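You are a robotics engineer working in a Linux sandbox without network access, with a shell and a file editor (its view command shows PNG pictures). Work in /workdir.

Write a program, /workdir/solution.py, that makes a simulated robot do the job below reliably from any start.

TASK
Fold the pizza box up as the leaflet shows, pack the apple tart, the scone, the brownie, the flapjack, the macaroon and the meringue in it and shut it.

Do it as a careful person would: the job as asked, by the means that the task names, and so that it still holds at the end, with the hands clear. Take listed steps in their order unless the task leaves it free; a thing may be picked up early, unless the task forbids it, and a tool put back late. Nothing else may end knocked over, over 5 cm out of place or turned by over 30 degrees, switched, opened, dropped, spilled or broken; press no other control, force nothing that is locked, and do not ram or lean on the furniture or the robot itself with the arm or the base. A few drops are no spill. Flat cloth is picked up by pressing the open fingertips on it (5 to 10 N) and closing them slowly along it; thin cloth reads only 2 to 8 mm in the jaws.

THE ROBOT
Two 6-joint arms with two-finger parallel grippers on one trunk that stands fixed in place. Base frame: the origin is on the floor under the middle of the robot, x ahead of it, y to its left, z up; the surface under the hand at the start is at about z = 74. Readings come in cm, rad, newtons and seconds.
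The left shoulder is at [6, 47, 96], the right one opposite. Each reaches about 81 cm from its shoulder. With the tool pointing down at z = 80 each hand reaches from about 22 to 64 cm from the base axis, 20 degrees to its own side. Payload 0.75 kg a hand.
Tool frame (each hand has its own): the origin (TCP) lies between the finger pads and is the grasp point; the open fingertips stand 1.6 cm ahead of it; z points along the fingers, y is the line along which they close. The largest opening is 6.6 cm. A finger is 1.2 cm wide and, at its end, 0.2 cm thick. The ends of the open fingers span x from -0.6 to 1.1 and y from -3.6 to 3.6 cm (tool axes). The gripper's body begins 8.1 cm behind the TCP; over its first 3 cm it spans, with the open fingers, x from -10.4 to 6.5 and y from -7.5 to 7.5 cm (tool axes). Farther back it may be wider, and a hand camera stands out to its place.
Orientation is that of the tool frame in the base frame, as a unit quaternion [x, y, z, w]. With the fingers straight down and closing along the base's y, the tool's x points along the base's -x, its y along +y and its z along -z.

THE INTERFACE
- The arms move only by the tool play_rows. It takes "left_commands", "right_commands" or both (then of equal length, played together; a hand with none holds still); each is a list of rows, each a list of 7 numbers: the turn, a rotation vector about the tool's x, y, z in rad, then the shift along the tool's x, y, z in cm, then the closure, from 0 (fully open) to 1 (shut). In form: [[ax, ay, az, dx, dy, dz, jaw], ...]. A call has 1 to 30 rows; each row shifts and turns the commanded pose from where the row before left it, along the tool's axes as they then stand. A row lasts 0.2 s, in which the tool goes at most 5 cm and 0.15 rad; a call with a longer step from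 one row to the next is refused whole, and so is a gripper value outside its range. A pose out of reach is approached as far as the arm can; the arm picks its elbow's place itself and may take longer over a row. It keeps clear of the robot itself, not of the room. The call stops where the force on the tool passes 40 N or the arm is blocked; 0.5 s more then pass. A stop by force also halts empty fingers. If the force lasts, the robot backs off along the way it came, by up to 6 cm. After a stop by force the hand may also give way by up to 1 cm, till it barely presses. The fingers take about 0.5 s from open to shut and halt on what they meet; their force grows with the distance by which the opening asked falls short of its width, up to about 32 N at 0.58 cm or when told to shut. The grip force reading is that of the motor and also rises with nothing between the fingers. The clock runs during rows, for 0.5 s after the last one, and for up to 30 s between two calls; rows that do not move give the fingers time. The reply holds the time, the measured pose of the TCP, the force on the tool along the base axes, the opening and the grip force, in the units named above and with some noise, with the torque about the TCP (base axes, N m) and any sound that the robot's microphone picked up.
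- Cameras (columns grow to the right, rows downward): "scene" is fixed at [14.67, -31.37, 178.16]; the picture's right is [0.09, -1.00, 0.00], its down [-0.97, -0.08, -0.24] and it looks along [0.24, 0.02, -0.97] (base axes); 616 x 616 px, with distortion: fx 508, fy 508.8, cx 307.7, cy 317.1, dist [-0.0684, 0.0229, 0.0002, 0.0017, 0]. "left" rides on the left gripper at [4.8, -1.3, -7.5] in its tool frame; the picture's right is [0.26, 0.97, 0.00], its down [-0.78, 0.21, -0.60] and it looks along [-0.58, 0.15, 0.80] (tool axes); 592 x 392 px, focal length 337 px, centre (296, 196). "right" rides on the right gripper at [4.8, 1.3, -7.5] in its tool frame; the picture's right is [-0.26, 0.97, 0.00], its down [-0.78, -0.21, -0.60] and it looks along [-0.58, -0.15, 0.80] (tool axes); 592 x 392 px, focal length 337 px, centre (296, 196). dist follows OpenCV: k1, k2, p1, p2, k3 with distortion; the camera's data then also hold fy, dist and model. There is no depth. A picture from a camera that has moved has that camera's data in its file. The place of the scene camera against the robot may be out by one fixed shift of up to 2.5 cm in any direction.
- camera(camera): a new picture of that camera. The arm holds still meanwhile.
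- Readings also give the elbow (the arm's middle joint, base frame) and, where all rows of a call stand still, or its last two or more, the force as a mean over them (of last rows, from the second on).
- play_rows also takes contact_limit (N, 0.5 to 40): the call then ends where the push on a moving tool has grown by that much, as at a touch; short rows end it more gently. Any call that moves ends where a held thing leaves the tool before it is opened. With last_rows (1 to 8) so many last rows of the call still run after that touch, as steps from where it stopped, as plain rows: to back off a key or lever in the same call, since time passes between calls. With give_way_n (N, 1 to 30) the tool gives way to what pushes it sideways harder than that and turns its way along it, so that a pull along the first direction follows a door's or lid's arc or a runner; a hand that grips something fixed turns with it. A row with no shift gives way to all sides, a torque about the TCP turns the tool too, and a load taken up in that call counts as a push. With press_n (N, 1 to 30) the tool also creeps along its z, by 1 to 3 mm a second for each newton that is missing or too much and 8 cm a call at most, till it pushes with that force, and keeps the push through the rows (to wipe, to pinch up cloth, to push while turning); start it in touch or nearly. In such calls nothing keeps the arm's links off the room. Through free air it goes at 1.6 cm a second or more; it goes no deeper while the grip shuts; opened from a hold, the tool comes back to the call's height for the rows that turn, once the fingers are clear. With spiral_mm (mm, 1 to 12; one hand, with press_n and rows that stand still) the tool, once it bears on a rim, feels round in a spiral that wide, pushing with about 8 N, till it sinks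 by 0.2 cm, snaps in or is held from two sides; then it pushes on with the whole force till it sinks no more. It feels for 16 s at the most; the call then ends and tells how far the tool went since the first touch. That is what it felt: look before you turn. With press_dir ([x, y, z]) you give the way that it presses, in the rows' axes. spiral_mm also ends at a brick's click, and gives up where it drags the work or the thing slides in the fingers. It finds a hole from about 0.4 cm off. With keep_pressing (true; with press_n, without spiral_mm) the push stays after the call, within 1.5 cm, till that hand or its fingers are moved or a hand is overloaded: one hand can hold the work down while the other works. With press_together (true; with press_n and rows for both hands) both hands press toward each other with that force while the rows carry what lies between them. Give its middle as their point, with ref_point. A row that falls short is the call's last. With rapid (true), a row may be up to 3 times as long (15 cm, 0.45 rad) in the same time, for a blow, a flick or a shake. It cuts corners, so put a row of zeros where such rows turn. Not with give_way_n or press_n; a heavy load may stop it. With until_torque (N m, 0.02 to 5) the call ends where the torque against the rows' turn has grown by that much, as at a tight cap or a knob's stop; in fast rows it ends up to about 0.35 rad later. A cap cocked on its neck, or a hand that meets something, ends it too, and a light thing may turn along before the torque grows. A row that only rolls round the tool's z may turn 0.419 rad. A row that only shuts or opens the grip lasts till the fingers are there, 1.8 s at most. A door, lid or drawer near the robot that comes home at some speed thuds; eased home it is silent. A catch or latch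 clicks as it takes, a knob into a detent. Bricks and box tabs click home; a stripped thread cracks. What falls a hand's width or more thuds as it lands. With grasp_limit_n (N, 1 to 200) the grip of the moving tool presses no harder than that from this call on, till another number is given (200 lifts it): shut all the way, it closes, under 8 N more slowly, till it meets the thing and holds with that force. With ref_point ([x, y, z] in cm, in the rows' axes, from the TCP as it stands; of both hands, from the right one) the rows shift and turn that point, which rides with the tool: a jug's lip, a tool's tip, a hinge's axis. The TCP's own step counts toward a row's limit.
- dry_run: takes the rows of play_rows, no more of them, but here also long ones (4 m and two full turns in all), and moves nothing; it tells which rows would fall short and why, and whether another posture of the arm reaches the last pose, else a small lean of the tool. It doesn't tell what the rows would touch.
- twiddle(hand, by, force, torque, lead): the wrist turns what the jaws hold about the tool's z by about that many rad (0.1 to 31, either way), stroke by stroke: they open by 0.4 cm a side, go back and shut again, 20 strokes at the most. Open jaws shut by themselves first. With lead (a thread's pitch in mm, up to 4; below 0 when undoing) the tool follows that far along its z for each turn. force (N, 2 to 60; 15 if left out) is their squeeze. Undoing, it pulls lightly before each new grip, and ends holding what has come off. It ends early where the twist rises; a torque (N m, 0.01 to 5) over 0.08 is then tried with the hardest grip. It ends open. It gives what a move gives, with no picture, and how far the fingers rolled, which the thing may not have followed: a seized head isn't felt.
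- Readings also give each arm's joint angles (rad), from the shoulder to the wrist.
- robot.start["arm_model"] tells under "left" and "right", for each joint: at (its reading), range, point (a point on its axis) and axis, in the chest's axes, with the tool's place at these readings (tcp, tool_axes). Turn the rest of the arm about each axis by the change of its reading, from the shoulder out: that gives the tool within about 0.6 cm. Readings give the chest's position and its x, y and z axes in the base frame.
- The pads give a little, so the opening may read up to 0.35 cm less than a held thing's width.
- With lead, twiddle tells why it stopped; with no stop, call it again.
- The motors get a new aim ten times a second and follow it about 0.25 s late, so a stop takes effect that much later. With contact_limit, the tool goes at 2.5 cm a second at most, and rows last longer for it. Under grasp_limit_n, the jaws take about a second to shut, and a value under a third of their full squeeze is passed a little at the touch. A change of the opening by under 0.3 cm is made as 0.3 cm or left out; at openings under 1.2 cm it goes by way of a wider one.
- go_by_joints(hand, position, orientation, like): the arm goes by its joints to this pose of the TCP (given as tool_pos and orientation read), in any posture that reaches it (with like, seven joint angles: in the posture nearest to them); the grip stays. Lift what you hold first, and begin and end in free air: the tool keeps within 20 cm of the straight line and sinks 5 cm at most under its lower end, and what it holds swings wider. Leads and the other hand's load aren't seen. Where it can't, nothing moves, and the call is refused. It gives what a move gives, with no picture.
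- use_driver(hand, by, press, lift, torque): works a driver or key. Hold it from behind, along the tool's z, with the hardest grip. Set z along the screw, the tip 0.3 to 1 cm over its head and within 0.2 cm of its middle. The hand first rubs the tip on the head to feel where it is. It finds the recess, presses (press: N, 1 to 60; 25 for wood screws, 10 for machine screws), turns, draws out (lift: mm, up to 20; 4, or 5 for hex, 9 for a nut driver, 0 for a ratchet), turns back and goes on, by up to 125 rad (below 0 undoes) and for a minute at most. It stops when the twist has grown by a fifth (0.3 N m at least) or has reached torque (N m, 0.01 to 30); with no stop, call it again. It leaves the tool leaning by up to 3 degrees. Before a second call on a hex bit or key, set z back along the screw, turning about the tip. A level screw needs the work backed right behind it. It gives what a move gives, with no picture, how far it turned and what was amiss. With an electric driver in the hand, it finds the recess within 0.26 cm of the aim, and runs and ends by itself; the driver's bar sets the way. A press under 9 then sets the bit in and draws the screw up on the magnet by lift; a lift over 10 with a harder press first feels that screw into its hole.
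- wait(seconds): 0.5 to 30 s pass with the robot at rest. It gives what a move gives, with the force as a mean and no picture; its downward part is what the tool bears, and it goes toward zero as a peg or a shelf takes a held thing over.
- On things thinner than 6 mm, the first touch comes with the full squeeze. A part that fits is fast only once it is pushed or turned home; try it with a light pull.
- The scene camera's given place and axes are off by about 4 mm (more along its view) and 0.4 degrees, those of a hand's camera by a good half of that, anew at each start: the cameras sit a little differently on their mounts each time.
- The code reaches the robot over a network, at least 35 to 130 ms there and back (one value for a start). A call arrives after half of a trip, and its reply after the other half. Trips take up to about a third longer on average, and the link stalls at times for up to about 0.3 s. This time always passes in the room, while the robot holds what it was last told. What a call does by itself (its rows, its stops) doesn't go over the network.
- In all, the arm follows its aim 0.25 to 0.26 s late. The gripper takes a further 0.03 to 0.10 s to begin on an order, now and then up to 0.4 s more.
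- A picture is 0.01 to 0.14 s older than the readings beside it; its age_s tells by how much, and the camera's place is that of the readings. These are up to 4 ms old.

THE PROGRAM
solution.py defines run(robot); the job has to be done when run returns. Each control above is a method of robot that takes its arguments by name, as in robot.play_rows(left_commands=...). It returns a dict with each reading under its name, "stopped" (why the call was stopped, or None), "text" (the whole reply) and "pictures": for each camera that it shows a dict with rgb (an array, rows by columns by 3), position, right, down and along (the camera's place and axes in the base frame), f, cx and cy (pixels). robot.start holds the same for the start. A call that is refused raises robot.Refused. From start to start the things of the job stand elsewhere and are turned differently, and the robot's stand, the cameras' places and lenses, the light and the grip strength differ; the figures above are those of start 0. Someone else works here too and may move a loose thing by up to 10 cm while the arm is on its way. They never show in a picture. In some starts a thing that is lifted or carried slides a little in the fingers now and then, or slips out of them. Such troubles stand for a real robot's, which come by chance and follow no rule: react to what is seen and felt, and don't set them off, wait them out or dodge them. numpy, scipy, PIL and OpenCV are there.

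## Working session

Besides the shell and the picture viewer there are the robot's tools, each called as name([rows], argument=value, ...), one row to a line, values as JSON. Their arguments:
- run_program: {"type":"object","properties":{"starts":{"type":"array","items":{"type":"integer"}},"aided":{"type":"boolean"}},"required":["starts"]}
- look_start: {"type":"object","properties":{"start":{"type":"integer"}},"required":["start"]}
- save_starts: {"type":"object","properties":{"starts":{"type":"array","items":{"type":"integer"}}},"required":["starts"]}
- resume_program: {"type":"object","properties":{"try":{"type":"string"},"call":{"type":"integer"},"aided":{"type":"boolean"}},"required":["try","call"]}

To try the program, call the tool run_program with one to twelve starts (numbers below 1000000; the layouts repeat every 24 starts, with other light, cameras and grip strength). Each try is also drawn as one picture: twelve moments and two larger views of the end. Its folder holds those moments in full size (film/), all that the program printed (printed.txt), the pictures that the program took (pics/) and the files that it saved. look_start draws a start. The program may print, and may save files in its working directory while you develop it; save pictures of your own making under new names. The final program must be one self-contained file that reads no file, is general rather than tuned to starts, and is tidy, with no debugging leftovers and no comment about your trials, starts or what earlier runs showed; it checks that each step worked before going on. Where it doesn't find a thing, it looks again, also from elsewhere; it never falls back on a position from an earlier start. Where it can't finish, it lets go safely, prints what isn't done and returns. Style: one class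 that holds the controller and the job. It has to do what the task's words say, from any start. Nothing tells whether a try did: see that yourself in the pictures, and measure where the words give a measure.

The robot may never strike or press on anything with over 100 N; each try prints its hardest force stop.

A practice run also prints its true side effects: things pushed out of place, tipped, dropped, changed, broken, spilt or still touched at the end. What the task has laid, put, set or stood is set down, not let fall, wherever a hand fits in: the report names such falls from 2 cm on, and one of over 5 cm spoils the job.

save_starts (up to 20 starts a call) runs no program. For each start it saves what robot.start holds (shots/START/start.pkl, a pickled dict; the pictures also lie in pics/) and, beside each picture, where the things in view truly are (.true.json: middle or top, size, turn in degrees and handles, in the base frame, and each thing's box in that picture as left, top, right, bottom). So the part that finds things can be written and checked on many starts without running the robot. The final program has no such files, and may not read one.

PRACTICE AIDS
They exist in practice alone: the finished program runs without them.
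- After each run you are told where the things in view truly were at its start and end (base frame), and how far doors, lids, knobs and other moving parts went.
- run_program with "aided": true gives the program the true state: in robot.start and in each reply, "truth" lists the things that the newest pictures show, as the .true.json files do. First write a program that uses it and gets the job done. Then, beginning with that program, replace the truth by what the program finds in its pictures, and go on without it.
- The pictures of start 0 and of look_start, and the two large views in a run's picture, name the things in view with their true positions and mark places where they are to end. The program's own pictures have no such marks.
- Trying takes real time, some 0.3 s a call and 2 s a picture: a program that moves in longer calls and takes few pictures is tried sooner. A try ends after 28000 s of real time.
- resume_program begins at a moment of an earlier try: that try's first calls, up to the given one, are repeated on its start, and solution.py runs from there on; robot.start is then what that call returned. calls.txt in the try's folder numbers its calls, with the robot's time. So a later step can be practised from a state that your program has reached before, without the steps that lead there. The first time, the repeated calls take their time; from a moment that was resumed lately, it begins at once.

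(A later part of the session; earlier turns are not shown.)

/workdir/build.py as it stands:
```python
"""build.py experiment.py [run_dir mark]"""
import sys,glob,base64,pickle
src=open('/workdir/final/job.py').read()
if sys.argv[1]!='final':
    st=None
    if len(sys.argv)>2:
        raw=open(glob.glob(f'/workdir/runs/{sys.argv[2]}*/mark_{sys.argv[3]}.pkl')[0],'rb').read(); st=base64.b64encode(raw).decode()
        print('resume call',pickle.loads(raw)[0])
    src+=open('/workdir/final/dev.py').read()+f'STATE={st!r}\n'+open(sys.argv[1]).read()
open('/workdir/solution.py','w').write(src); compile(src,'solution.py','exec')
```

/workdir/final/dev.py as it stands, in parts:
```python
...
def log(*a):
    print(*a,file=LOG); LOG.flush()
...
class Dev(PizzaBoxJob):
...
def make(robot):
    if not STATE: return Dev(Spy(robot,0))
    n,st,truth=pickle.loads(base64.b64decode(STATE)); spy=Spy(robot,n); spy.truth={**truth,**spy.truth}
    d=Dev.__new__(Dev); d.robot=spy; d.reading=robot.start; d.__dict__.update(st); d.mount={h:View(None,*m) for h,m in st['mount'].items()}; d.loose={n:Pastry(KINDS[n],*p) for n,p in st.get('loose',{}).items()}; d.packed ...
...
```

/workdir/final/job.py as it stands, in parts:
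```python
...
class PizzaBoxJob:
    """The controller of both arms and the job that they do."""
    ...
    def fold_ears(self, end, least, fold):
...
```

```bash
cd /workdir && cat tmp/x93.py; cat final/dev.py; grep -n "def fold_ears" -A32 final/job.py; ls runs/100_start93
```

```text
OLD=[0]
_se=Dev.swing_ear
def swing(s,name,to):
    s._n=getattr(s,'_n',0)+1; OLD[0]=s._n<=2; log('OLD pitch' if OLD[0] else 'NEW pitch'); _se(s,name,to)
Dev.swing_ear=swing
def run(robot):
    d=make(robot); d.take_bearings(); d.fold_sides()
    try: d.fold_ears('front',82,156)
    except Unfinished as e: log(e)


# ======================================================= development harness
import sys, pickle, base64, time, re
np.set_printoptions(precision=2, suppress=True, linewidth=220)
LOG=open('log.txt','w')
def log(*a):
    print(*a,file=LOG); LOG.flush()
class Spy:
    def __init__(s, robot, n):
        s.r=robot; s.start=robot.start; s.Refused=robot.Refused; s.n=n; s.truth={}; s.fresh=[]; s.note(robot.start)
    def note(s, r):
        if r.get('truth'):
            s.fresh=[t['name'] for t in r['truth']]
            for t in r['truth']: s.truth[t['name']]=t
        return r
    def __getattr__(s, k):
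        def f(**kw):
            r=getattr(s.r,k)(**kw); s.n+=1
            if r.get('stopped'): log(f'  [{s.n}] STOP', r['stopped'].replace('stopped in ','').replace(' (right hand)','')[:70])
            for l in r['text'].split('\n'):
                if 'out of reach' in l or 'sound' in l or 'hear' in l or 'click' in l or 'thud' in l: log(f'  [{s.n}] !!', l[:200])
            return s.note(r)
        return f
SHORT={'right side':'Rs','left side':'Ls','front wall':'Fw','wall top':'Wt','inner wall':'Iw','right front ear':'Rfe','left front ear':'Lfe','right back ear':'Rbe','left back ear':'Lbe','back wall':'Bw','lid':'Lid','right wing':'Rw','left wing':'Lw','flap':'Fl'}
def own(k): return k[10:].replace('lid ','')
class Dev(PizzaBoxJob):
    gauge=None; cheat=False; nlook=0; origin=np.zeros(3)
    def raw_box(s):
        T=s.robot.truth; b=T['pizza box']; c=vec(*b['centre'][:2],TABLE); yaw=b['yaw']
        P={'right side':(9.65,0),'left side':(-9.65,0),'front wall':(0,-10.17),'back wall':(0,10.16)}
        pr=[(vec(*P[k],0),vec(*T['pizza box '+k]['pivot'][:2],TABLE)) for k in P if 'pizza box '+k in s.robot.fresh]+[(vec(0,0,0),c)]
        if len(pr)>2:
            a=np.array([p[0] for p in pr]); w=np.array([p[1] for p in pr]); a0,w0=a.mean(0),w.mean(0); a=a-a0; w=w-w0
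            yaw=math.degrees(math.atan2((a[:,0]*w[:,1]-a[:,1]*w[:,0]).sum(),(a[:,:2]*w[:,:2]).sum())); c=w0-turn(UP,yaw)@a0
        return c,yaw
    def to_mine(s,p):
        if s.gauge is None: return p
        return s.gauge[0]+turn(UP,s.gauge[2])@(p-s.gauge[1])
    def true_box(s):
        c,yaw=s.raw_box(); return s.to_mine(c),yaw+(s.gauge[2] if s.gauge else 0)
    def set_gauge(s):
        if s.robot.truth:
            c,yaw=s.raw_box(); s.gauge=(s.centre.copy(),c,wrap(s.yaw-yaw)); log('gauge',s.centre-c,round(s.gauge[2],2))
    def true_angles(s):
        T=s.robot.truth; a={own(k):t['now'] for k,t in T.items() if 'now' in t and own(k) in SHORT}
        if 'pizza box lid' in s.robot.fresh and 'pizza box back wall' not in s.robot.fresh:
            c,yaw=s.raw_box(); p=turn(UP,-yaw)@(vec(*T['pizza box lid']['pivot'])-c); a['back wall']=math.degrees(math.atan2(p[2]-0.15,p[1]-10.16))
        return a
    def fresh(s): return {own(k) for k in s.robot.fresh}|({'back wall'} if 'pizza box lid' in s.robot.fresh else set())
    def keep(s,view,**kw):
        s.nlook+=1
        img=cv2.imencode('.jpg',np.clip(np.nan_to_num(np.exp(view.colours)-6+.5),0,255).astype(np.uint8),[cv2.IMWRITE_JPEG_QUALITY,97,cv2.IMWRITE_JPEG_SAMPLING_FACTOR,cv2.IMWRITE_JPEG_SAMPLING_FACTOR_444])[1]
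        rec=dict(img=img,cam=tuple(view[1:]),before=(s.centre.copy(),s.yaw,dict(s.angles)),n=s.robot.n,**kw)
        if s.robot.truth: rec.update(box=s.true_box(),angles=s.true_angles(),fresh=s.fresh(),things={k:{**t,'centre':s.to_mine(vec(*t['centre']))} for k,t in s.robot.truth.items() if not k.startswith('pizza') and 'centre' in t})
        with open('looks.pkl','ab') as f: pickle.dump(rec,f)
    def read_box(s,view,focus,free):
        fit=super().read_box(view,focus,free)
        s.keep(view,focus=focus,free=dict(free),fit=(fit.pose,fit.angles,fit.quality))
        ok=fit.quality>0.5; txt=''
        if s.robot.truth:
            c,yaw=s.true_box(); A=s.true_angles(); loc=turn(UP,-s.yaw)@(focus-s.centre); err=(fit.pose[1]+fit.pose[0]@loc-c-turn(UP,yaw)@loc)[:2]; dy=wrap(heading(fit.pose[0][:,0])-yaw)
            txt=f"err {err} {dy:.1f} "+' '.join(f"{SHORT[k]}={fit.angles[k]:.0f}/{A.get(k,0):.0f}{'' if k in s.fresh() else '?'}" for k in free)
            s._bad=np.linalg.norm(err)>0.5 or abs(dy)>1.5 or not ok
        else: txt=f"box {fit.pose[1][0]:.1f},{fit.pose[1][1]:.1f},{heading(fit.pose[0][:,0])%360:.1f} "+' '.join(f"{SHORT[k]}={fit.angles[k]:.0f}" for k in free)
        if s.robot.truth and ok and (s._bad or any(k in s.fresh() and abs(fit.angles[k]-A[k]-(A['wall top']-fit.angles['wall top'] if k=='inner wall' else 0))>7 for k in free)): txt+=' WRONG'
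        log(f"{s.robot.n} LOOK{s.nlook} q {fit.quality:.2f} {txt} {'' if ok else 'MISSED'}")
        s._looked=True; s._free=list(free)
        return fit
    def search_box(s,view,angles,unknown,radius,turned):
        fit=super().search_box(view,angles,unknown,radius,turned); attempt={5:0,13:1,40:2,20:2}[radius]
        s.keep(view,kind='scene',unknown=list(unknown),fit=(fit.pose,fit.angles,fit.quality),attempt=attempt,elbows={h:s.reading[h+'_elbow'] for h in HANDS})
        ok=fit.quality>(0.55,0.4,0.4)[attempt]; txt=f"box {fit.pose[1][0]:.1f},{fit.pose[1][1]:.1f},{heading(fit.pose[0][:,0])%360:.1f}"
        if s.robot.truth: c,yaw=s.true_box(); txt=f"err {(fit.pose[1]-c)[:2]} {wrap(heading(fit.pose[0][:,0])-yaw):.1f}"
        log(f"{s.robot.n} SCENE{s.nlook} a{attempt} q {fit.quality:.2f} n {len(fit.points)} {txt} Fw={fit.angles['front wall']:.0f} Lid={fit.angles['lid']+fit.angles['back wall']:.0f} {'' if ok else 'REJECTED'}")
        return fit
    def adopt(s,fit):
        super().adopt(fit)
        if s.cheat and s.robot.truth and getattr(s,'_looked',False):
            A=s.true_angles()
            for k in s._free:
                if k not in s.fresh(): continue
                v=A[k]+(A['wall top']-s.angles['wall top'] if k=='inner wall' else 0)
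                if abs(s.angles[k]-v)>7: log('   CHEAT',k,round(s.angles[k]),'->',round(v)); s.angles[k]=v
            if s._bad: log('   CHEAT pose'); s.centre,s.yaw=s.true_box()
        s._looked=False
    def move(s,*a,hand='right',**k):
        r=super().move(*a,hand=hand,**k); f=sys._getframe(1)
        while f.f_code.co_name in ('persist','pivot','grip','shift','settle','move','loosen'): f=f.f_back
        if f.f_code.co_name!='travel': s.tell(f'{f.f_code.co_name}:{f.f_lineno}',hand)
        return r
    def tell(s,tag='',hand='right'):
        p,R=s.pose(hand); o=s.opening(hand); txt=''
        c,yaw=s.true_box() if s.robot.truth else (s.centre,s.yaw); B=turn(UP,yaw)
        tips=[B.T@(p+R@vec(0,k*o/2,TIP)-c)-s.origin for k in (-1,1)]
        txt=f"{np.round(tips[0],1)}{np.round(tips[1],1)}"
        if s.robot.truth:
            b=s.robot.truth['pizza box']
            txt+=f" box {c[0]:.1f},{c[1]:.1f},{yaw%360:.1f}"+(f" z{b['centre'][2]} t{b['tilt']}" if b['tilt'] or b['centre'][2]>74.2 else '')+' '+' '.join(f"{SHORT[k]}={v:.0f}" for k,v in s.true_angles().items() if abs(v)>1.5 and k in s.fresh())
        r=s.reading
        log(re.sub(' +',' ',f"{s.robot.n} {tag}: op {o:.2f}/{r[hand+'_gripper_force']:.0f} F{np.round(s.force(hand)).astype(int)} M{np.round(r[hand+'_moment'],1)} {txt}").replace('[ ','['))
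    def true_spot(s,n): return s.to_mine(vec(*s.robot.truth[n]['centre'][:2],TABLE))
    def view(s,camera):
        v=super().view(camera); s._cam=camera; return v
    def spot_pastry(s,view,name,near,radius):
        p=super().spot_pastry(view,name,near,radius)
        if getattr(s,'_kept',None) is not view: s._kept=view; s.keep(view,kind='pastry',camera=s._cam,name=name,near=near,radius=radius)
        if radius==2.4 and s.robot.truth: log(f'   close {name} {s._cam} score {p.score:.2f} err {(p.spot-s.true_spot(name))[:2]} yaw {wrap(p.yaw-s.robot.truth[name]["yaw"],90):.0f}')
        return p
    def survey(s):
        super().survey(); T=s.robot.truth
        log(s.robot.n,'survey',' '.join(f"{n[:4]} {p.score:.2f}"+(f" {np.linalg.norm(p.spot-s.true_spot(n)):.1f}" if T else f"{p.spot[:2]}") for n,p in s.loose.items()),'| packed',' '.join(f"{n[:4]}{np.round(p[:2],1)}" for n,p in s.packed.items()))
    def carry(s,grasp,spot,jaw):
        r=super().carry(grasp,spot,jaw); n=s._name
        if s.robot.truth: t=s.robot.truth[n]; log(f"   carried {r} off {(s.true_spot(n)-spot)[:2]} z {t['foot_top_z'][0]} tilt {t['tilt']}")
        return r
    def pick(s,name,grasp):
        s._name=name; log('-- pick',name,s.loose[name].spot[:2],grasp.hand,f'cost {grasp.cost:.0f} jaw {grasp.jaw:.0f} tilt {grasp.tilt} t={s.reading["time"]:.0f}'); return super().pick(name,grasp)
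    def calibrate(s,hand,*a):
        super().calibrate(hand,*a); log('errors',hand,np.round(s.errors[hand]/ARM_DOUBT,1))
    def take_bearings(s):
        super().take_bearings(); s.set_gauge()
    def mark(s,name):
        s.pause(0.5)
        st={k:v for k,v in s.__dict__.items() if k not in ('robot','reading') and not k.startswith('_')}
        st['mount']={h:tuple(m[1:]) for h,m in s.mount.items()}; st['loose']={n:tuple(p[1:]) for n,p in s.loose.items()}
        pickle.dump((s.robot.n,st,s.robot.truth),open(f'mark_{name}.pkl','wb')); log(f'== mark {name} at call {s.robot.n}, t={s.reading["time"]}')
def traced(name):
    f=getattr(PizzaBoxJob,name)
    def g(s,*a,**k):
        log('--',name,*[round(x,1) if isinstance(x,float) else x for x in a if not isinstance(x,np.ndarray)],f"t={s.reading['time']:.0f}"); return f(s,*a,**k)
    setattr(Dev,name,g)
for _n in ('prise','fold_over','slide_box','swing_ear','crease_wall_top','roll_in','seat_front','hold_box','lift_lid','lower_lid','tuck_flap','press_lid'): traced(_n)
def marked(name):
    f=getattr(PizzaBoxJob,name)
    def g(s,*a,**k):
        r=f(s,*a,**k); s.mark(name+''.join('_'+x for x in a[:1])); return r
    setattr(Dev,name,g)
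for _n in ('fold_sides','fold_ears','crease_front','lock_front'): marked(_n)
def make(robot):
    if not STATE: return Dev(Spy(robot,0))
    n,st,truth=pickle.loads(base64.b64decode(STATE)); spy=Spy(robot,n); spy.truth={**truth,**spy.truth}
    d=Dev.__new__(Dev); d.robot=spy; d.reading=robot.start; d.__dict__.update(st); d.mount={h:View(None,*m) for h,m in st['mount'].items()}; d.loose={n:Pastry(KINDS[n],*p) for n,p in st.get('loose',{}).items()}; d.packed=st.get('packed',{}); d.scene_pose=st.get('scene_pose',{}); return d
def steps(d,*names):
    import traceback
    try:
        for n in names: getattr(d,n)(); d.mark(n)
        log('ALL DONE')
    except Unfinished as e: log('UNFINISHED',e); print(e)
    except Exception: log('CRASH',traceback.format_exc()); print(traceback.format_exc()[-600:])
    for h in HANDS: d.put_down(h); d.park(h)
    d.keep(d.view('scene'),kind='scene'); log('time',d.reading['time'])
1233:    def fold_ears(self, end, least, fold):
1234-        for side in ("right", "left"):
1235-            name = f"{side} {end} ear"
1236-            x, y = PANELS[name].crease
1237-            for attempt in range(5):
1238-                self.move_box("right side", *WORK_PLACE, within=6)
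1239-                self.look(x, y, 180, {name: (-54, 102), f"{side} side": (78, 96)})
1240-                self.angles[f"{side} side"] = min(self.angles[f"{side} side"], 91)
1241-                if self.angles[name] > least - 3 * attempt:
1242-                    break
1243-                self.swing_ear(name, fold + 3 * attempt)
1244-            else:
1245-                raise Unfinished(f"the {name} does not stay folded")
1246-
1247-    def crease_front(self):
1248-        """Creases the inner wall, the wall top and the front wall in turn."""
1249-        self.look_along("front wall")
1250-        for attempt in range(7):
1251-            if self.angles["inner wall"] > 39 - attempt:
1252-                break
1253-            self.prise("inner wall", max(self.angles["inner wall"], 0), to=88)
1254-            self.look_along("front wall", {"inner wall": (0, 57)})
1255-        else:
1256-            raise Unfinished("the inner wall could not be raised")
1257-        for attempt in range(11):
1258-            wall, slope = self.angles["front wall"], self.angles["wall top"] + self.angles["inner wall"]
1259-            if wall > 33:
1260-                return
1261-            if wall > 10 or (slope > 84 and attempt):
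1262-                self.prise("front wall", max(wall, 0), to=92, width=5.3)
1263-                self.look_along("front wall", {"front wall": (0, 54), "inner wall": (12 if wall > 10 else -15, 60)})
1264-                continue
1265-            if slope > 64 and attempt:
calls.txt
film
film.png
log.txt
looks.pkl
mark_fold_ears_front.pkl
mark_fold_sides.pkl
pics
printed.txt
solution.py
```

```bash
cd /workdir && cat > tmp/x93b.py <<'E'
CALLS=[0]
_bt=PizzaBoxJob.box_turned
def bt(s):
    v=_bt(s); CALLS[0]+=1; log('guard',CALLS[0],round(v,1))
    return 90 if CALLS[0]==2 else v
Dev.box_turned=bt
def run(robot):
    d=make(robot)
    try: d.fold_ears('front',82,156)
    except Unfinished as e: log(e)
E
python3 build.py tmp/x93b.py 100_start93 fold_sides; grep -n "swing_ear\|pitch" runs/100_start93/log.txt | cut -c1-200 | head -70
```

```text
resume call 284
230:OLD pitch
231:-- swing_ear right front ear 156 t=464
232:291 swing_ear:1076: op 3.01/0 F[0 0 1] M[-0. 0.1 -0. ] [11.5 -14. 2.9][13.8 -12.1 2.9] box 40.1,-43.8,180.4 Rfe=-41 Rs=94 Lfe=-15 Ls=88
233:292 swing_ear:1077: op 0.19/29 F[1 1 1] M[-0.1 -0.1 0. ] [12.3 -13.5 2.9][12.5 -13.3 2.9] box 40.0,-43.9,181.3 Rfe=-40 Rs=92 Lfe=-15 Ls=88
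234:293 swing_ear:1080: op 0.19/29 F[0 3 10] M[-0.2 -0.2 0.1] [12.4 -13.5 2.8][12.5 -13.3 2.8] box 39.9,-43.9,181.3 Rfe=-40 Rs=90 Lfe=-15 Ls=88
235:294 swing_ear:1080: op 0.19/29 F[-3 -2 6] M[-0.2 -0.1 -0. ] [9.3 -14.5 2.7][9.5 -14.5 2.7] box 39.7,-44.2,181.3 Rfe=3 Rs=91 Lfe=-15 Ls=88
237:296 swing_ear:1080: op 0.19/29 F[-3 -2 4] M[0. 0. 0.1] [6.3 -13.1 2.6][6.4 -13.2 2.6] box 39.4,-44.2,181.0 z74.3 t1 Rfe=45 Rs=92 Lfe=-15 Ls=88
239:298 swing_ear:1080: op 0.19/28 F[3 2 -3] M[-0. 0. 0.] [5.2 -10.2 3.3][5.3 -10.3 3.3] box 39.5,-44.1,178.7 z74.3 t1 Rfe=85 Rs=87 Lfe=-15 Ls=88
240:299 swing_ear:1080: op 0.19/29 F[2 1 7] M[0.1 0. 0. ] [5.7 -7.6 2.7][5.6 -7.7 2.7] box 39.1,-44.1,178.2 Rfe=119 Rs=91 Lfe=-15 Ls=88
241:300 swing_ear:1080: op 0.19/29 F[4 1 0] M[-0.4 0.1 0.1] [7.5 -5.8 2.7][7.3 -5.9 2.7] box 38.9,-44.2,178.8 Rfe=154 Rs=92 Lfe=-15 Ls=88
242:301 swing_ear:1080: op 0.21/29 F[-1 0 16] M[0.2 0.2 0. ] [7.4 -5.8 2.6][7.2 -5.9 2.6] box 38.9,-44.2,178.5 Rfe=153 Rs=93 Lfe=-15 Ls=88
243:302 swing_ear:1080: op 0.19/29 F[-1 0 4] M[0. 0.1 -0.1] [5.6 -7.5 2.7][5.5 -7.7 2.7] box 38.9,-44.2,178.5 Rfe=120 Rs=92 Lfe=-15 Ls=88
244:303 swing_ear:1080: op 0.19/29 F[-3 -1 -1] M[0. -0. -0.] [5.1 -10.1 3.2][5.2 -10.3 3.2] box 39.2,-44.2,178.0 z74.4 t1 Rfe=85 Rs=88 Lfe=-15 Ls=88
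245:304 swing_ear:1087: op 2.50/0 F[0 -1 -3] M[0.1 -0. -0. ] [5. -8.8 6.6][5.2 -11.3 6.6] box 39.3,-44.2,178.1 Rfe=85 Rs=88 Lfe=-15 Ls=88
250:OLD pitch
251:-- swing_ear left front ear 156 t=513
252:316 swing_ear:1076: op 3.01/0 F[1 0 1] M[-0.1 0.1 0. ] [-9.3 -14. 3. ][-12.2 -13.2 3. ] box 39.3,-44.2,178.1 Rfe=85 Rs=88 Lfe=-15 Lbe=-15 Ls=88
253:317 swing_ear:1077: op 0.19/29 F[0 0 3] M[-0.1 0.1 -0. ] [-10.6 -13.6 2.9][-10.8 -13.6 2.9] box 39.3,-44.2,178.0 Rfe=85 Rs=88 Lfe=-15 Lbe=-15 Ls=89
254:318 swing_ear:1080: op 0.19/29 F[3 2 12] M[-0.2 0.2 -0. ] [-10.6 -13.7 2.9][-10.8 -13.6 2.9] box 39.3,-44.2,178.0 z74.4 t2 Rfe=85 Rs=88 Lfe=-14 Lbe=-15 Ls=89
255:319 swing_ear:1080: op 0.19/29 F[5 3 4] M[-0.1 -0. 0. ] [-8. -13.5 2.8][-8.2 -13.6 2.8] box 39.0,-44.3,177.5 z74.5 t2 Rfe=85 Rs=88 Fw=2 Lfe=23 Lbe=-15 Ls=90
257:321 swing_ear:1080: op 0.19/29 F[4 2 5] M[-0.1 -0.1 -0. ] [-6.2 -11.8 2.8][-6.3 -11.9 2.8] box 39.0,-44.3,177.5 z74.3 t1 Rfe=85 Rs=88 Lfe=60 Lbe=-15 Ls=91
259:323 swing_ear:1080: op 0.19/29 F[4 1 -2] M[0. 0.1 -0. ] [-5.9 -9.3 3.1][-5.9 -9.5 3.1] box 39.2,-44.4,178.1 Rfe=85 Rs=88 Lfe=96 Lbe=-15 Ls=88
260:324 swing_ear:1080: op 0.19/29 F[4 2 3] M[-0.1 -0.1 -0. ] [-6.5 -7.5 2.8][-6.4 -7.6 2.8] box 39.2,-44.4,178.3 Rfe=85 Rs=88 Lfe=126 Lbe=-15 Ls=92
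261:325 swing_ear:1080: op 0.22/29 F[-6 -2 13] M[-0.3 -0.2 0. ] [-8.1 -6.2 2.8][-7.9 -6.3 2.8] box 39.2,-44.4,178.3 Rfe=85 Rs=88 Lfe=156 Lbe=-15 Ls=93
262:326 swing_ear:1080: op 0.21/29 F[-1 0 9] M[-0.3 0. -0. ] [-8.1 -6.2 2.9][-7.9 -6.3 2.9] box 39.2,-44.4,178.3 Rfe=85 Rs=88 Lfe=156 Lbe=-15 Ls=93
263:327 swing_ear:1080: op 0.19/30 F[-2 0 0] M[-0. -0. 0.] [-6.4 -7.7 2.9][-6.3 -7.9 2.9] box 39.1,-44.6,178.6 Rfe=85 Rs=88 Lfe=122 Lbe=-15 Ls=90
264:328 swing_ear:1080: op 0.19/29 F[-3 -1 0] M[0. -0.1 0. ] [-5.9 -10. 3.1][-5.9 -10.2 3.1] box 39.4,-44.6,178.3 Rfe=85 Rs=88 Lfe=87 Lbe=-15 Ls=88
265:329 swing_ear:1087: op 2.50/0 F[1 -1 -3] M[0. -0.1 0. ] [-5.7 -8.9 6.6][-5.8 -11.4 6.6] box 39.4,-44.6,178.3 Rfe=85 Rs=88 Lfe=87 Lbe=-15 Ls=88
```

resume_program(try="100_start93", call=284, aided=true)

```text
start 93: the program ran to its end; ended at 601 s after 72 calls; force stops 0; side effects: none; picture: runs/101_start93/film.png
truly, at the start (base frame, cm): pizza box middle [51.6, -34.2, 74.1], turned -176.0 degrees; apple tart middle [39.5, 8.8, 74.9], turned -104.0 degrees; pizza box inside top [51.6, -34.3, 74.3], turned -176.0 degrees; scone middle [37.5, -5.3, 75.2], turned -58.0 degrees; brownie middle [48.5, 5.8, 75.0], turned -65.0 degrees; flapjack middle [49.4, -6.0, 74.9], turned 5.0 degrees; macaroon middle [59.3, 2.0, 75.2], turned -88.0 degrees; meringue middle [56.2, -7.2, 75.2], turned -90.0 degrees; pizza box right front ear middle [38.6, -22.3, 74.1], turned to -0.0 degrees (shut 90.0, open 0.0); pizza box right side middle [39.4, -35.0, 74.1], turned to 0.0 degrees (shut 90.0, open 0.0); pizza box wall top middle [50.5, -18.7, 74.1], turned to -0.0 degrees (shut 90.0, open 0.0); pizza box front wall middle [50.7, -21.5, 74.1], turned to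 -0.0 degrees (shut 90.0, open 0.0); pizza box inner wall middle [50.3, -15.9, 74.1], turned to 0.0 degrees (shut 90.0, open 0.0); pizza box right back ear middle [40.4, -47.6, 74.1], turned to 0.0 degrees (shut 90.0, open 0.0); pizza box left front ear middle [62.8, -20.6, 74.1], turned to -0.0 degrees (shut 90.0, open 0.0)
truly, at the end (base frame, cm): pizza box middle [40.6, -45.4, 74.2], turned 180.0 degrees; apple tart middle [39.5, 8.8, 74.9], turned -104.0 degrees; pizza box inside top [40.6, -45.5, 74.3], turned 180.0 degrees; scone middle [37.5, -5.3, 75.2], turned -58.0 degrees; brownie middle [48.5, 5.8, 75.0], turned -65.0 degrees; flapjack middle [49.4, -6.0, 74.9], turned 5.0 degrees; macaroon middle [59.3, 2.0, 75.2], turned -88.0 degrees; meringue middle [56.2, -7.2, 75.2], turned -90.0 degrees; pizza box right front ear middle [33.8, -34.8, 76.7], turned to 76.5 degrees (shut 90.0, open 0.0); pizza box left front ear middle [47.5, -35.5, 76.8], turned to 86.8 degrees (shut 90.0, open 0.0); pizza box front wall middle [40.7, -32.7, 74.2], turned to 0.3 degrees (shut 90.0, open 0.0); pizza box wall top middle [40.7, -29.9, 74.2], turned to 0.1 degrees (shut 90.0, open 0.0); pizza box inner wall middle [40.7, -27.1, 74.2], turned to 0.2 degrees (shut 90.0, open 0.0); pizza box right side middle [30.9, -45.3, 76.7], turned to 88.5 degrees (shut 90.0, open 0.0); pizza box left side middle [50.3, -45.5, 76.7], turned to 87.8 degrees (shut 90.0, open 0.0); pizza box back wall middle [40.5, -58.1, 74.1], turned to -0.0 degrees (shut 90.0, open 0.0)
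truly, parts that move: pizza box right front ear turns from 90 (shut) to 0 (open) degrees: -0 at the start, -78.9 to 144.5 on the way, 76.5 at the end; pizza box right side turns from 90 (shut) to 0 (open) degrees: 0 at the start, 0 to 161.1 on the way, 88.5 at the end; pizza box wall top turns from 90 (shut) to 0 (open) degrees: -0 at the start, -0.1 to 0.1 on the way, 0.1 at the end; pizza box front wall turns from 90 (shut) to 0 (open) degrees: -0 at the start, -0 to 1.4 on the way, 0.3 at the end; pizza box inner wall turns from 90 (shut) to 0 (open) degrees: 0 at the start, 0 to 0.2 on the way, 0.2 at the end; pizza box right back ear turns from 90 (shut) to 0 (open) degrees: 0 at the start, -78.8 to 0 on the way, -41 at the end; pizza box left front ear turns from 90 (shut) to 0 (open) degrees: -0 at the start, -34.4 to 156.2 on the way, 86.8 at the end; pizza box right lid wing turns from 90 (shut) to 0 (open) degrees: 0 at the start, 0 to 0.2 on the way, 0.2 at the end
```

```bash
cd /workdir && cut -c1-210 runs/101_start93/log.txt
```

```text
285 SCENE29 a0 q 0.81 n 171 err [-0.   -0.06] 0.1 Fw=0 Lid=0 
289 LOOK30 q 0.84 err [-0.12 -0.06] 0.2 Rfe=-40/-41 Rs=94/94 
-- swing_ear right front ear 156 t=464
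291 swing_ear:1080: op 3.01/0 F[0 0 1] M[-0. 0. -0.] [11.6 -14. 3. ][13.9 -12.1 3. ] box 40.1,-43.8,180.4 Rfe=-41 Rs=94 Lfe=-15 Ls=88
292 swing_ear:1081: op 0.19/29 F[0 0 1] M[-0.1 -0.1 0. ] [12.4 -13.5 2.9][12.5 -13.4 2.9] box 39.9,-44.0,181.3 Rfe=-40 Rs=91 Lfe=-15 Ls=88
293 swing_ear:1084: op 0.19/28 F[0 1 3] M[-0.2 -0.2 0.1] [12.3 -13.5 2.9][12.5 -13.4 2.9] box 39.7,-44.1,181.9 Rfe=-40 Rs=92 Lfe=-15 Ls=88
294 swing_ear:1084: op 0.19/29 F[-3 -3 8] M[-0.3 0.1 -0. ] [9.2 -14.5 2.8][9.4 -14.5 2.8] box 39.7,-44.2,182.0 Rfe=4 Rs=91 Lfe=-15 Ls=88
295 SCENE31 a2 q 0.79 n 179 err [ 0.08 -0.05] -0.1 Fw=0 Lid=0 
guard 1 1.3
296 swing_ear:1084: op 0.19/29 F[-3 -2 4] M[-0.1 0.1 0. ] [6.3 -13.1 2.7][6.4 -13.2 2.7] box 39.5,-44.2,181.6 Rfe=45 Rs=90 Lfe=-15 Ls=88
297 SCENE32 a2 q 0.85 n 198 err [ 0.09 -0.05] -0.2 Fw=0 Lid=0 
guard 2 0.9
298 swing_ear:1089: op 0.19/29 F[2 2 0] M[0. 0.1 -0. ] [12.4 -13.6 2.7][12.5 -13.5 2.7] box 39.8,-44.2,181.7 z74.2 t1 Rfe=-39 Rs=90 Lfe=-15 Ls=88
299 swing_ear:1091: op 2.50/0 F[0 -1 -2] M[0.1 -0. -0. ] [10.4 -15. 6.9][12.3 -13.5 6.8] box 39.4,-44.4,183.0 Rfe=-5 Rs=90 Lfe=-15 Ls=88
300 SCENE33 a0 q 0.85 n 193 err [ 0.07 -0.07] -0.3 Fw=0 Lid=0 
303 LOOK34 q 0.82 err [-0.12 -0.05] -0.1 Rfe=-5/-5 Rs=91/90 
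-- swing_ear right front ear 159 t=489
305 swing_ear:1080: op 2.99/0 F[1 0 1] M[-0. 0. 0.] [8.7 -14.4 3.1][11.7 -14.1 3.1] box 39.4,-44.3,183.1 Rfe=-5 Rs=90 Rbe=-41 Lfe=-15 Ls=88
306 swing_ear:1081: op 0.19/29 F[1 1 4] M[-0.2 -0. 0. ] [10. -14.2 3.1][10.2 -14.2 3.1] box 39.3,-44.4,183.1 Rfe=-6 Rs=90 Rbe=-41 Lfe=-15 Ls=88
307 swing_ear:1084: op 0.19/29 F[2 2 -1] M[-0.3 0. 0. ] [9.8 -14.3 3.1][10. -14.3 3.1] box 39.0,-44.5,184.1 Rfe=-4 Rs=90 Rbe=-41 Lfe=-15 Ls=88
308 swing_ear:1084: op 0.19/29 F[-6 -1 13] M[0.1 0.2 0.1] [8. -14.1 2.9][8.1 -14.2 2.9] box 37.0,-46.1,173.8 z74.4 t1 Rfe=19 Rs=92 Rbe=-41 Lfe=-15 Ls=88
309 SCENE35 a2 q 0.78 n 175 err [ 0.14 -0.07] -0.1 Fw=0 Lid=0 
guard 3 9.4
310 swing_ear:1084: op 0.19/30 F[0 1 -2] M[0.2 -0. 0. ] [5.8 -12.3 3.1][5.9 -12.5 3.1] box 37.1,-46.1,173.6 z74.3 t1 Rfe=56 Rs=91 Lfe=-15 Ls=88
311 SCENE36 a2 q 0.83 n 192 err [ 0.09 -0.09] -0.3 Fw=0 Lid=0 
guard 4 9.7
312 swing_ear:1084: op 0.19/29 F[3 2 -3] M[-0. 0. -0.] [5.2 -9.7 3.4][5.2 -9.8 3.4] box 37.2,-45.9,172.9 z74.4 t1 Rfe=91 Rs=90 Lfe=-15 Ls=88
313 swing_ear:1084: op 0.19/29 F[3 2 4] M[-0.1 0. 0.2] [5.5 -7.9 2.9][5.4 -8.1 2.9] box 36.5,-46.4,171.0 Rfe=115 Rs=92 Lfe=-15 Ls=88
314 swing_ear:1084: op 0.21/29 F[1 0 8] M[-0.1 0.3 0.2] [6.9 -6.3 2.9][6.7 -6.4 2.9] box 36.5,-46.4,170.8 Rfe=144 Rs=93 Lfe=-15 Ls=88
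315 swing_ear:1084: op 0.21/29 F[1 0 12] M[0. 0.4 0.2] [6.9 -6.3 2.9][6.7 -6.4 2.9] box 36.5,-46.4,170.8 Rfe=144 Rs=93 Lfe=-15 Ls=88
316 swing_ear:1084: op 0.19/29 F[-9 -3 21] M[0.1 0.2 -0.3] [5.5 -7.9 2.8][5.5 -8.1 2.8] box 36.5,-46.4,170.8 Rfe=116 Rs=92 Lfe=-15 Ls=88
317 swing_ear:1084: op 0.19/29 F[-2 -1 0] M[-0. -0.1 0. ] [5.4 -10.8 3.3][5.5 -11. 3.3] box 37.0,-46.4,170.0 z74.3 t0 Rfe=77 Rs=89 Lfe=-15 Ls=88
318 swing_ear:1091: op 2.50/0 F[-1 0 -3] M[0. -0. -0.] [5. -9.7 6.7][5.6 -12.2 6.8] box 37.0,-46.4,170.0 Rfe=76 Rs=89 Lfe=-15 Ls=88
319 SCENE37 a0 q 0.86 n 189 err [ 0.03 -0.09] 0.0 Fw=0 Lid=0 
322 LOOK38 q 0.82 err [-0.11 -0.09] 0.2 Rfe=76/76 Rs=89/89 
325 SCENE39 a1 q 0.92 n 283 err [ 0.04 -0.04] -0.0 Fw=0 Lid=0 
-- slide_box right side 42 -44 180 t=540
327 slide_box:1036: op 4.19/0 F[1 0 2] M[-0. 0.1 -0. ] [7.7 3.9 3. ][11.9 3.9 2.9] box 37.0,-46.4,170.0 Rfe=76 Rs=89 Rbe=-41 Ls=88
328 slide_box:1037: op 0.19/30 F[0 0 1] M[-0. -0.1 0. ] [9.5 3.9 2.8][9.7 3.9 2.8] box 36.7,-46.4,170.2 Rfe=76 Rs=88 Rbe=-41 Ls=88
329 slide_box:1043: op 0.19/29 F[-2 0 0] M[-0. 0.1 -0.1] [9.5 3.9 2.8][9.7 3.9 2.8] box 41.9,-44.0,180.1 Rfe=76 Rs=88 Rbe=-41 Ls=88
330 slide_box:1048: op 2.38/0 F[0 0 -2] M[-0. -0.1 0. ] [8.4 3.7 7.9][10.8 3.7 7.8] box 41.9,-44.0,180.1 Rfe=76 Rs=88 Rbe=-41 Lbe=-15 Ls=88
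332 SCENE40 a1 q 0.87 n 293 err [ 0.07 -0.06] -0.3 Fw=0 Lid=0 
333 SCENE41 a0 q 0.83 n 256 err [ 0.04 -0.06] -0.3 Fw=0 Lid=0 
336 LOOK42 q 0.86 err [0.   0.01] 0.0 Lfe=-15/-15 Ls=90/88 
-- swing_ear left front ear 156 t=565
338 swing_ear:1080: op 3.01/0 F[0 -1 2] M[0. 0.1 -0. ] [-9.2 -13.9 3.1][-12.1 -13.1 3.1] box 41.9,-44.0,180.1 Rfe=76 Rs=88 Lfe=-15 Ls=88
339 swing_ear:1081: op 0.19/29 F[1 0 3] M[-0.1 0. 0.1] [-10.6 -13.6 3. ][-10.8 -13.5 3. ] box 41.9,-44.0,180.1 Rfe=76 Rs=88 Lfe=-15 Ls=89
340 swing_ear:1084: op 0.19/29 F[6 3 5] M[-0.3 0. 0.1] [-10.4 -13.6 3. ][-10.6 -13.6 3. ] box 41.9,-44.0,180.1 Rfe=76 Rs=88 Lfe=-14 Ls=90
341 swing_ear:1084: op 0.19/29 F[3 0 5] M[-0.1 -0.3 0.1] [-8. -13.4 3. ][-8.2 -13.4 3. ] box 41.9,-44.0,180.2 Rfe=76 Rs=88 Lfe=23 Lbe=-15 Ls=91
342 SCENE43 a2 q 0.86 n 207 err [ 0.04 -0.04] -0.1 Fw=0 Lid=0 
guard 5 0.0
343 swing_ear:1084: op 0.19/28 F[2 1 5] M[0. -0.3 -0.1] [-6.2 -11.8 3. ][-6.3 -11.9 3. ] box 41.9,-44.0,180.2 Rfe=76 Rs=88 Lfe=59 Lbe=-15 Ls=91
344 SCENE44 a2 q 0.84 n 214 err [ 0.01 -0.06] -0.0 Fw=0 Lid=0 
guard 6 0.1
345 swing_ear:1084: op 0.19/29 F[3 2 -2] M[0. -0.1 -0.1] [-5.8 -9.4 3. ][-5.8 -9.6 3. ] box 41.9,-44.2,180.4 Rfe=76 Rs=88 Lfe=96 Lbe=-15 Ls=91
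346 swing_ear:1084: op 0.19/29 F[2 2 7] M[-0.2 0.1 -0.2] [-6.4 -7.6 2.9][-6.3 -7.8 2.9] box 41.8,-44.2,180.6 Rfe=76 Rs=88 Lfe=124 Lbe=-15 Ls=92
347 swing_ear:1084: op 0.22/29 F[-6 -2 16] M[-0.3 -0.2 -0. ] [-8. -6.2 2.9][-7.8 -6.3 2.9] box 41.8,-44.2,180.6 Rfe=76 Rs=88 Lfe=156 Lbe=-15 Ls=94
348 swing_ear:1084: op 0.21/30 F[-1 0 5] M[-0.3 -0. -0.1] [-8. -6.3 2.9][-7.8 -6.4 3. ] box 41.8,-44.2,180.6 Rfe=76 Rs=88 Lfe=156 Lbe=-15 Ls=92
349 swing_ear:1084: op 0.19/29 F[0 -1 0] M[0. -0.1 -0. ] [-6.4 -7.7 3. ][-6.3 -7.9 3. ] box 41.8,-44.2,180.6 Rfe=76 Rs=88 Lfe=121 Lbe=-15 Ls=91
350 swing_ear:1084: op 0.19/29 F[-4 -2 0] M[0. -0.1 0. ] [-5.9 -10. 3.2][-5.9 -10.2 3.2] box 41.8,-44.2,180.6 Rfe=76 Rs=88 Lfe=87 Lbe=-15 Ls=88
351 swing_ear:1091: op 2.50/0 F[-1 0 -1] M[0. -0.1 0. ] [-5.8 -8.9 6.4][-5.9 -11.4 6.4] box 41.8,-44.2,180.6 Rfe=76 Rs=88 Lfe=87 Lbe=-15 Ls=88
352 SCENE45 a0 q 0.88 n 222 err [ 0.04 -0.04] 0.1 Fw=0 Lid=0 
355 LOOK46 q 0.82 err [-0.07  0.04] 0.2 Lfe=86/87 Ls=90/88 
== mark fold_ears_front at call 356, t=601.2
```

```bash
cd /workdir && cp final/job_099.py solution.py && python3 - <<'E'
import glob,re,numpy as np
rows=[]
for f in sorted(glob.glob('runs/*/log.txt')):
    n=int(f.split('/')[1][:3])
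    if n<60: continue
    L=open(f).read().split('\n'); i=0
    for i,l in enumerate(L):
        m=re.match(r'-- swing_ear (\w+) (\w+) ear',l)
        if not m: continue
        ys=[];tl=0
        for k in L[i+1:i+30]:
            if k.startswith('--'): break
            b=re.search(r'swing_ear.* box [-\d.]+,[-\d.]+,([\d.]+)(?: z[\d.]+ t(\d+))?',k)
            if b: ys.append(float(b.group(1))); tl=max(tl,int(b.group(2) or 0))
        if len(ys)>5: rows.append((n,f.split('/')[1],m.group(1),m.group(2),max(abs(np.array(ys)-ys[0])),tl))
for side in('right','left'):
    for end in('front','back'):
        r=[x for x in rows if x[2]==side and x[3]==end and x[0]<101]
        print(side,end,len(r),'turn',np.round(sorted(x[4] for x in r))[::-1][:14],'median',np.median([x[4] for x in r]).round(1),'tilts',np.bincount([x[5] for x in r]))
print(sorted({x[0] for x in rows}))
E
```

```text
right front 1 turn [2.] median 2.4 tilts [0 1]
right back 0 turn [] median nan tilts []
left front 1 turn [1.] median 0.6 tilts [0 0 1]
left back 0 turn [] median nan tilts []
[100, 101]
numpy/_core/fromnumeric.py:3860: RuntimeWarning: Mean of empty slice.
  return _methods._mean(a, axis=axis, dtype=dtype,
numpy/_core/_methods.py:144: RuntimeWarning: invalid value encountered in scalar divide
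  ret = ret.dtype.type(ret / rcount)
```

```bash
cd /workdir && python3 - <<'E'
import glob,re,numpy as np
rows=[]
for f in sorted(glob.glob('runs/*/log.txt')):
    n=int(f.split('/')[1][:3])
    if n<50 or n>99: continue
    L=open(f).read().split('\n')
    for i,l in enumerate(L):
        m=re.match(r'-- swing_ear (\w+) (\w+) ear',l)
        if not m: continue
        pat=r'(?:LOOK|SCENE).* box [-\d.]+,[-\d.]+,([\d.]+)'
        b=[re.search(pat,k) for k in L[max(0,i-3):i]]; b=[x for x in b if x]
        a=[re.search(pat,k) for k in L[i+1:i+40] if 'REJECTED' not in k]; a=[x for x in a if x]
        if a and b: rows.append((n,f.split('/')[1],m.group(1),m.group(2),abs(float(a[0].group(1))-float(b[-1].group(1)))))
for side in('right','left'):
    for end in('front','back'):
        r=[x for x in rows if x[2]==side and x[3]==end]
        if r: print(side,end,len(r),'turn',np.round(sorted(x[4] for x in r))[::-1][:16],'median',np.median([x[4] for x in r]).round(1))
print(sorted({x[0] for x in rows}))
E
ls runs | tail -40 | tr '\n' ' '; ls runs/09[0-8]*/mark_fold_sides.pkl 2>/dev/null
```

```text
[]
094_start73 094_start74 094_start75 094_start76 094_start77 094_start78 094_start79 094_start80 094_start81 094_start82 094_start83 095_start73 095_start76 095_start79 095_start81 095_start84 095_start85 095_start86 095_start87 095_start88 095_start89 095_start90 095_start91 096_start90 097_start90 098_start90 099_start100 099_start101 099_start102 099_start103 099_start92 099_start93 099_start94 099_start95 099_start96 099_start97 099_start98 099_start99 100_start93 101_start93 runs/091_start48/mark_fold_sides.pkl
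runs/091_start49/mark_fold_sides.pkl
runs/091_start50/mark_fold_sides.pkl
runs/091_start51/mark_fold_sides.pkl
runs/091_start52/mark_fold_sides.pkl
runs/091_start53/mark_fold_sides.pkl
runs/091_start54/mark_fold_sides.pkl
runs/091_start55/mark_fold_sides.pkl
runs/091_start56/mark_fold_sides.pkl
runs/091_start57/mark_fold_sides.pkl
runs/091_start58/mark_fold_sides.pkl
runs/091_start59/mark_fold_sides.pkl
runs/093_start60/mark_fold_sides.pkl
runs/093_start61/mark_fold_sides.pkl
runs/093_start62/mark_fold_sides.pkl
runs/093_start63/mark_fold_sides.pkl
runs/093_start64/mark_fold_sides.pkl
runs/093_start65/mark_fold_sides.pkl
runs/093_start66/mark_fold_sides.pkl
runs/093_start67/mark_fold_sides.pkl
runs/093_start68/mark_fold_sides.pkl
runs/093_start69/mark_fold_sides.pkl
runs/093_start70/mark_fold_sides.pkl
runs/093_start71/mark_fold_sides.pkl
runs/094_start72/mark_fold_sides.pkl
runs/094_start73/mark_fold_sides.pkl
runs/094_start74/mark_fold_sides.pkl
runs/094_start75/mark_fold_sides.pkl
runs/094_start76/mark_fold_sides.pkl
runs/094_start77/mark_fold_sides.pkl
runs/094_start78/mark_fold_sides.pkl
runs/094_start80/mark_fold_sides.pkl
runs/094_start81/mark_fold_sides.pkl
runs/094_start82/mark_fold_sides.pkl
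runs/094_start83/mark_fold_sides.pkl
runs/095_start73/mark_fold_sides.pkl
runs/095_start76/mark_fold_sides.pkl
runs/095_start79/mark_fold_sides.pkl
runs/095_start81/mark_fold_sides.pkl
runs/095_start84/mark_fold_sides.pkl
runs/095_start85/mark_fold_sides.pkl
runs/095_start86/mark_fold_sides.pkl
runs/095_start87/mark_fold_sides.pkl
runs/095_start88/mark_fold_sides.pkl
runs/095_start89/mark_fold_sides.pkl
runs/095_start90/mark_fold_sides.pkl
runs/095_start91/mark_fold_sides.pkl
```

```bash
cd /workdir && grep -n -B3 -A16 -m1 "^-- swing_ear" runs/095_start85/log.txt | cut -c1-170
```

```text
155-== mark fold_sides at call 280, t=430.5
156-281 SCENE29 a0 q 0.87 n 246 err [-0.13 -0.04] -0.5 Fw=0 Lid=0 
157-285 LOOK30 q 0.87 err [-0.01  0.17] -0.4 Rfe=-41/-41 Rs=94/93 
158:-- swing_ear right front ear 156 t=442
159-287 astride: op 3.00/0 F[0 1 2] M[-0. 0. -0.] [1.8 -4.6 3. ][4. -2.6 3. ] box 39.1,-44.5,183.0 Rfe=-41 Rs=93 Rbe=-42 Lfe=-35 Ls=93
160-288 gripped: op 0.21/24 F[0 1 2] M[-0.2 -0. 0. ] [2.7 -3.7 2.9][2.9 -3.6 2.9] box 39.1,-44.5,183.3 Rfe=-41 Rs=93 Rbe=-42 Lfe=-35 Ls=93
161-289 ear -41 0.12: op 0.21/24 F[2 2 4] M[-0.2 -0.1 0. ] [2.8 -3.7 2.9][3. -3.5 2.9] box 39.1,-44.5,183.3 Rfe=-41 Rs=92 Rbe=-42 Lfe=-35 Ls=93
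162-290 ear 2 0.18: op 0.21/24 F[-2 -1 6] M[-0.2 0. 0. ] [-0.2 -4.7 2.8][-0. -4.7 2.8] box 39.0,-44.5,183.4 Rs=90 Rbe=-42 Lfe=-35 Ls=93
163-291 ear 45 0.23: op 0.21/24 F[-3 -2 7] M[-0.1 0.1 0.1] [-3.4 -3.4 2.7][-3.2 -3.5 2.7] box 38.9,-44.7,183.7 Rfe=44 Rs=91 Rbe=-42 Lfe=-35 Ls=93
164-292 ear 87 0.23: op 0.21/24 F[3 2 -2] M[-0. 0. 0.] [-4.4 -0.4 3.4][-4.4 -0.6 3.4] box 39.0,-44.5,182.5 z74.4 t1 Rfe=86 Rs=87 Rbe=-42 Lfe=-35 Ls=93
165-293 ear 122 0.23: op 0.21/24 F[0 1 5] M[0.1 0.1 0. ] [-3.9 2.3 2.8][-4. 2.1 2.8] box 38.6,-44.4,182.3 Rfe=120 Rs=91 Rbe=-42 Lfe=-35 Ls=93
166-294 ear 156 0.49: op 0.21/23 F[3 0 -2] M[-0.2 -0.1 0.1] [-1.9 4.1 2.8][-2.1 4. 2.8] box 38.5,-44.4,182.3 Rfe=154 Rs=92 Rbe=-42 Lfe=-35 Ls=93
167-295 ear 156 0.31: op 0.21/24 F[0 -1 16] M[0. 0.2 0.1] [-2. 4. 2.7][-2.2 4. 2.7] box 38.5,-44.4,182.3 Rfe=154 Rs=92 Rbe=-42 Lfe=-35 Ls=93
168-296 ear 122 0.31: op 0.21/25 F[-2 -1 1] M[0. -0.1 -0. ] [-3.9 2.3 2.8][-4. 2.1 2.8] box 38.7,-44.5,182.3 Rfe=121 Rs=91 Rbe=-42 Lfe=-35 Ls=93
169-297 ear 88 0.31: op 0.21/24 F[-2 -1 -1] M[0. -0. -0.] [-4.5 -0.2 3.4][-4.5 -0.4 3.4] box 38.9,-44.6,182.0 z74.4 t1 Rfe=87 Rs=88 Rbe=-42 Lfe=-35 Ls=93
170-298 off: op 2.49/0 F[-1 0 -3] M[0. -0.1 0. ] [-4.6 0.9 6.9][-4.4 -1.6 6.9] box 38.9,-44.6,182.0 Rfe=86 Rs=88 Rbe=-42 Lfe=-35 Ls=93
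171-299 SCENE31 a0 q 0.82 n 183 err [-0.13 -0.08] -0.8 Fw=0 Lid=0 
172-303 LOOK32 q 0.81 err [-0.09  0.16] -0.5 Rfe=86/86 Rs=89/88 
173-304 SCENE33 a0 q 0.88 n 265 err [-0.09 -0.07] -0.4 Fw=0 Lid=0 
174-308 LOOK34 q 0.87 err [-0.02 -0.01] -0.2 Lfe=-35/-35 Ls=95/93 
```

```bash
cd /workdir && python3 - <<'E'
import glob,re,numpy as np
rows=[]
for f in sorted(glob.glob('runs/*/log.txt')):
    n=int(f.split('/')[1][:3])
    if n<91 or n>99: continue
    L=open(f).read().split('\n')
    for i,l in enumerate(L):
        m=re.match(r'-- swing_ear (\w+) (\w+) ear',l)
        if not m: continue
        ys=[];tl=0;first=None
        for k in L[i+1:i+16]:
            if k.startswith('--') or 'LOOK' in k: break
            b=re.search(r' box [-\d.]+,[-\d.]+,([\d.]+)(?: z[\d.]+ t(\d+))?',k)
            if b: ys.append(float(b.group(1))); tl=max(tl,int(b.group(2) or 0))
        a=re.search(r'[RL][fb]e=(-?\d+)',L[i-1])
        if len(ys)>5: rows.append((n,f.split('/')[1],m.group(1),m.group(2),max(abs(np.array(ys)-ys[0])),tl,a and int(a.group(1))))
for side in('right','left'):
    for end in('front','back'):
        r=sorted([x for x in rows if x[2]==side and x[3]==end],key=lambda x:-x[4])
        if r: print(side,end,len(r),'turn',[(x[1][4:],round(x[4]),x[6]) for x in r[:8]],'median',np.median([x[4] for x in r]).round(1),'tilts',np.bincount([x[5] for x in r]))
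E
```

```text
right front 47 turn [('start65', 39, -22), ('start64', 37, -32), ('start69', 36, -34), ('start54', 30, -39), ('start49', 29, -39), ('start48', 28, -44), ('start57', 25, -40), ('start61', 24, -42)] median 1.0 tilts [12 31  4]
right back 55 turn [('start76', 44, -23), ('start88', 43, -37), ('start75', 39, -40), ('start79', 31, -41), ('start76', 24, -38), ('start85', 20, -42), ('start73', 16, -35), ('start89', 15, -37)] median 3.5 tilts [ 8 27 17  3]
left front 48 turn [('start65', 60, -16), ('start61', 59, -42), ('start62', 52, -30), ('start64', 44, -38), ('start54', 43, -40), ('start81', 11, -42), ('start85', 5, -35), ('start76', 4, -43)] median 1.0 tilts [27 21]
left back 36 turn [('start62', 302, None), ('start62', 161, -30), ('start71', 10, -42), ('start81', 8, -42), ('start60', 6, -38), ('start75', 6, -40), ('start64', 6, -37), ('start76', 6, -43)] median 2.7 tilts [ 0 19 15  0  0  1  1]
```

```bash
cd /workdir && python3 - <<'E'
import glob,re,numpy as np
for f in sorted(glob.glob('runs/09[45]*/log.txt')):
    L=open(f).read().split('\n')
    for i,l in enumerate(L):
        m=re.match(r'-- swing_ear (\w+) (\w+) ear',l)
        if not m: continue
        ys=[];es=[]
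        key=m.group(1)[0].upper()+m.group(2)[0]+'e'
        for k in L[i+1:i+16]:
            if k.startswith('--') or 'LOOK' in k: break
            b=re.search(r' box [-\d.]+,[-\d.]+,([\d.]+)',k); e=re.search(key+r'=(-?\d+)',k)
            if b: ys.append(float(b.group(1))); es.append(e and int(e.group(1)))
        if len(ys)>5 and max(abs(np.array(ys)-ys[0]))>9: print(f.split('/')[1],key,np.round(np.array(ys)-ys[0]).astype(int)[2:],es[2:])
E
git -C /workdir status 2>/dev/null | head -2; diff <(sed -n '/def swing_ear/,/def crease_wall_top/p' runs/095_start85/solution.py | head -45) <(sed -n '/def swing_ear/,/def crease_wall_top/p' final/job_099.py) | head -30
```

```text
094_start75 Rbe [ 0  9 29 39 39 39 39 39 39 39] [-40, -6, 16, 50, 83, 116, 117, 83, 51, 51]
094_start76 Rbe [ 0 21 24 44 44 44 44 44 44 44] [-24, -5, 31, 49, 82, 113, 113, 79, 46, 49]
094_start78 Rbe [ 0  6 10 10 10 10 10 10 10 10] [-43, -4, 34, 77, 111, 145, 146, 112, 78, 78]
094_start80 Rbe [ 0  0  9 14 14 14 14 14 14 14] [-43, None, 35, 74, 109, 143, 143, 109, 75, 75]
094_start81 Lfe [ 0  1  1  1 11 11 11 11 11 11] [-42, None, 44, 86, 111, 146, 146, 111, 77, 77]
094_start83 Rbe [ 0 11 12 12 12 12 12 12 12 12] [-30, None, 38, 80, 112, 145, 145, 111, 77, 77]
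095_start73 Rbe [ 0 12 15 15 16 16 16 16 16 16] [-36, -6, 34, 75, 108, 140, 140, 108, 73, 73]
095_start76 Rbe [ 0  8 11 15 24 24 24 24 24 24] [-39, -3, 37, 74, 99, 132, 132, 98, 65, 65]
095_start79 Rbe [ 0  2  4 10 30 30 30 31 31 31] [-41, None, 41, 78, 92, 126, 126, 93, 59, 59]
095_start85 Rbe [ 0  7 17 19 19 20 20 19 20 20] [-43, -6, 26, 68, 102, 135, 136, 102, 70, 70]
095_start86 Rbe [ 0  9 11 12 14 14 14 14 14 14] [-34, None, 38, 78, 111, 142, 143, 109, 75, 75]
095_start88 Rbe [ 0  0  1 19 42 43 43 43 41 41] [-38, 4, 46, 70, 81, 112, 113, 79, 48, 48]
095_start89 Rbe [ 0 13 14 14 15 15 15 15 15 15] [-37, -8, 33, 75, 108, 141, 141, 107, 74, 74]
6d5
<         self.origin = vec(9.65 * side, 9.82 * end, 0)
13c12,13
<             axes = turn(np.cross(reach, up), raised) @ np.column_stack([finger * reach, np.cross(-up, finger * reach), -up])
---
>             level = np.column_stack([finger * reach, np.cross(-up, finger * reach), -up])
>             axes = turn(np.cross(reach, up), raised) @ level
31d30
<         self.tell('astride')
33,34c32,33
<         self.tell('gripped')
<         for chunk in ([angle], *np.array_split(folds[1:], 5), [to] * 8, *np.array_split(np.linspace(to, rest, 11)[1:], 2)):
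---
>         there, back = np.array_split(folds[1:], 5), np.array_split(np.linspace(to, rest, 11)[1:], 2)
>         for chunk in ([angle], *there, [to] * 8, *back):
37d35
<             self.tell(f'ear {chunk[-1]:.0f} {sunk:.2f}')
39d36
<         self.tell('off')
```

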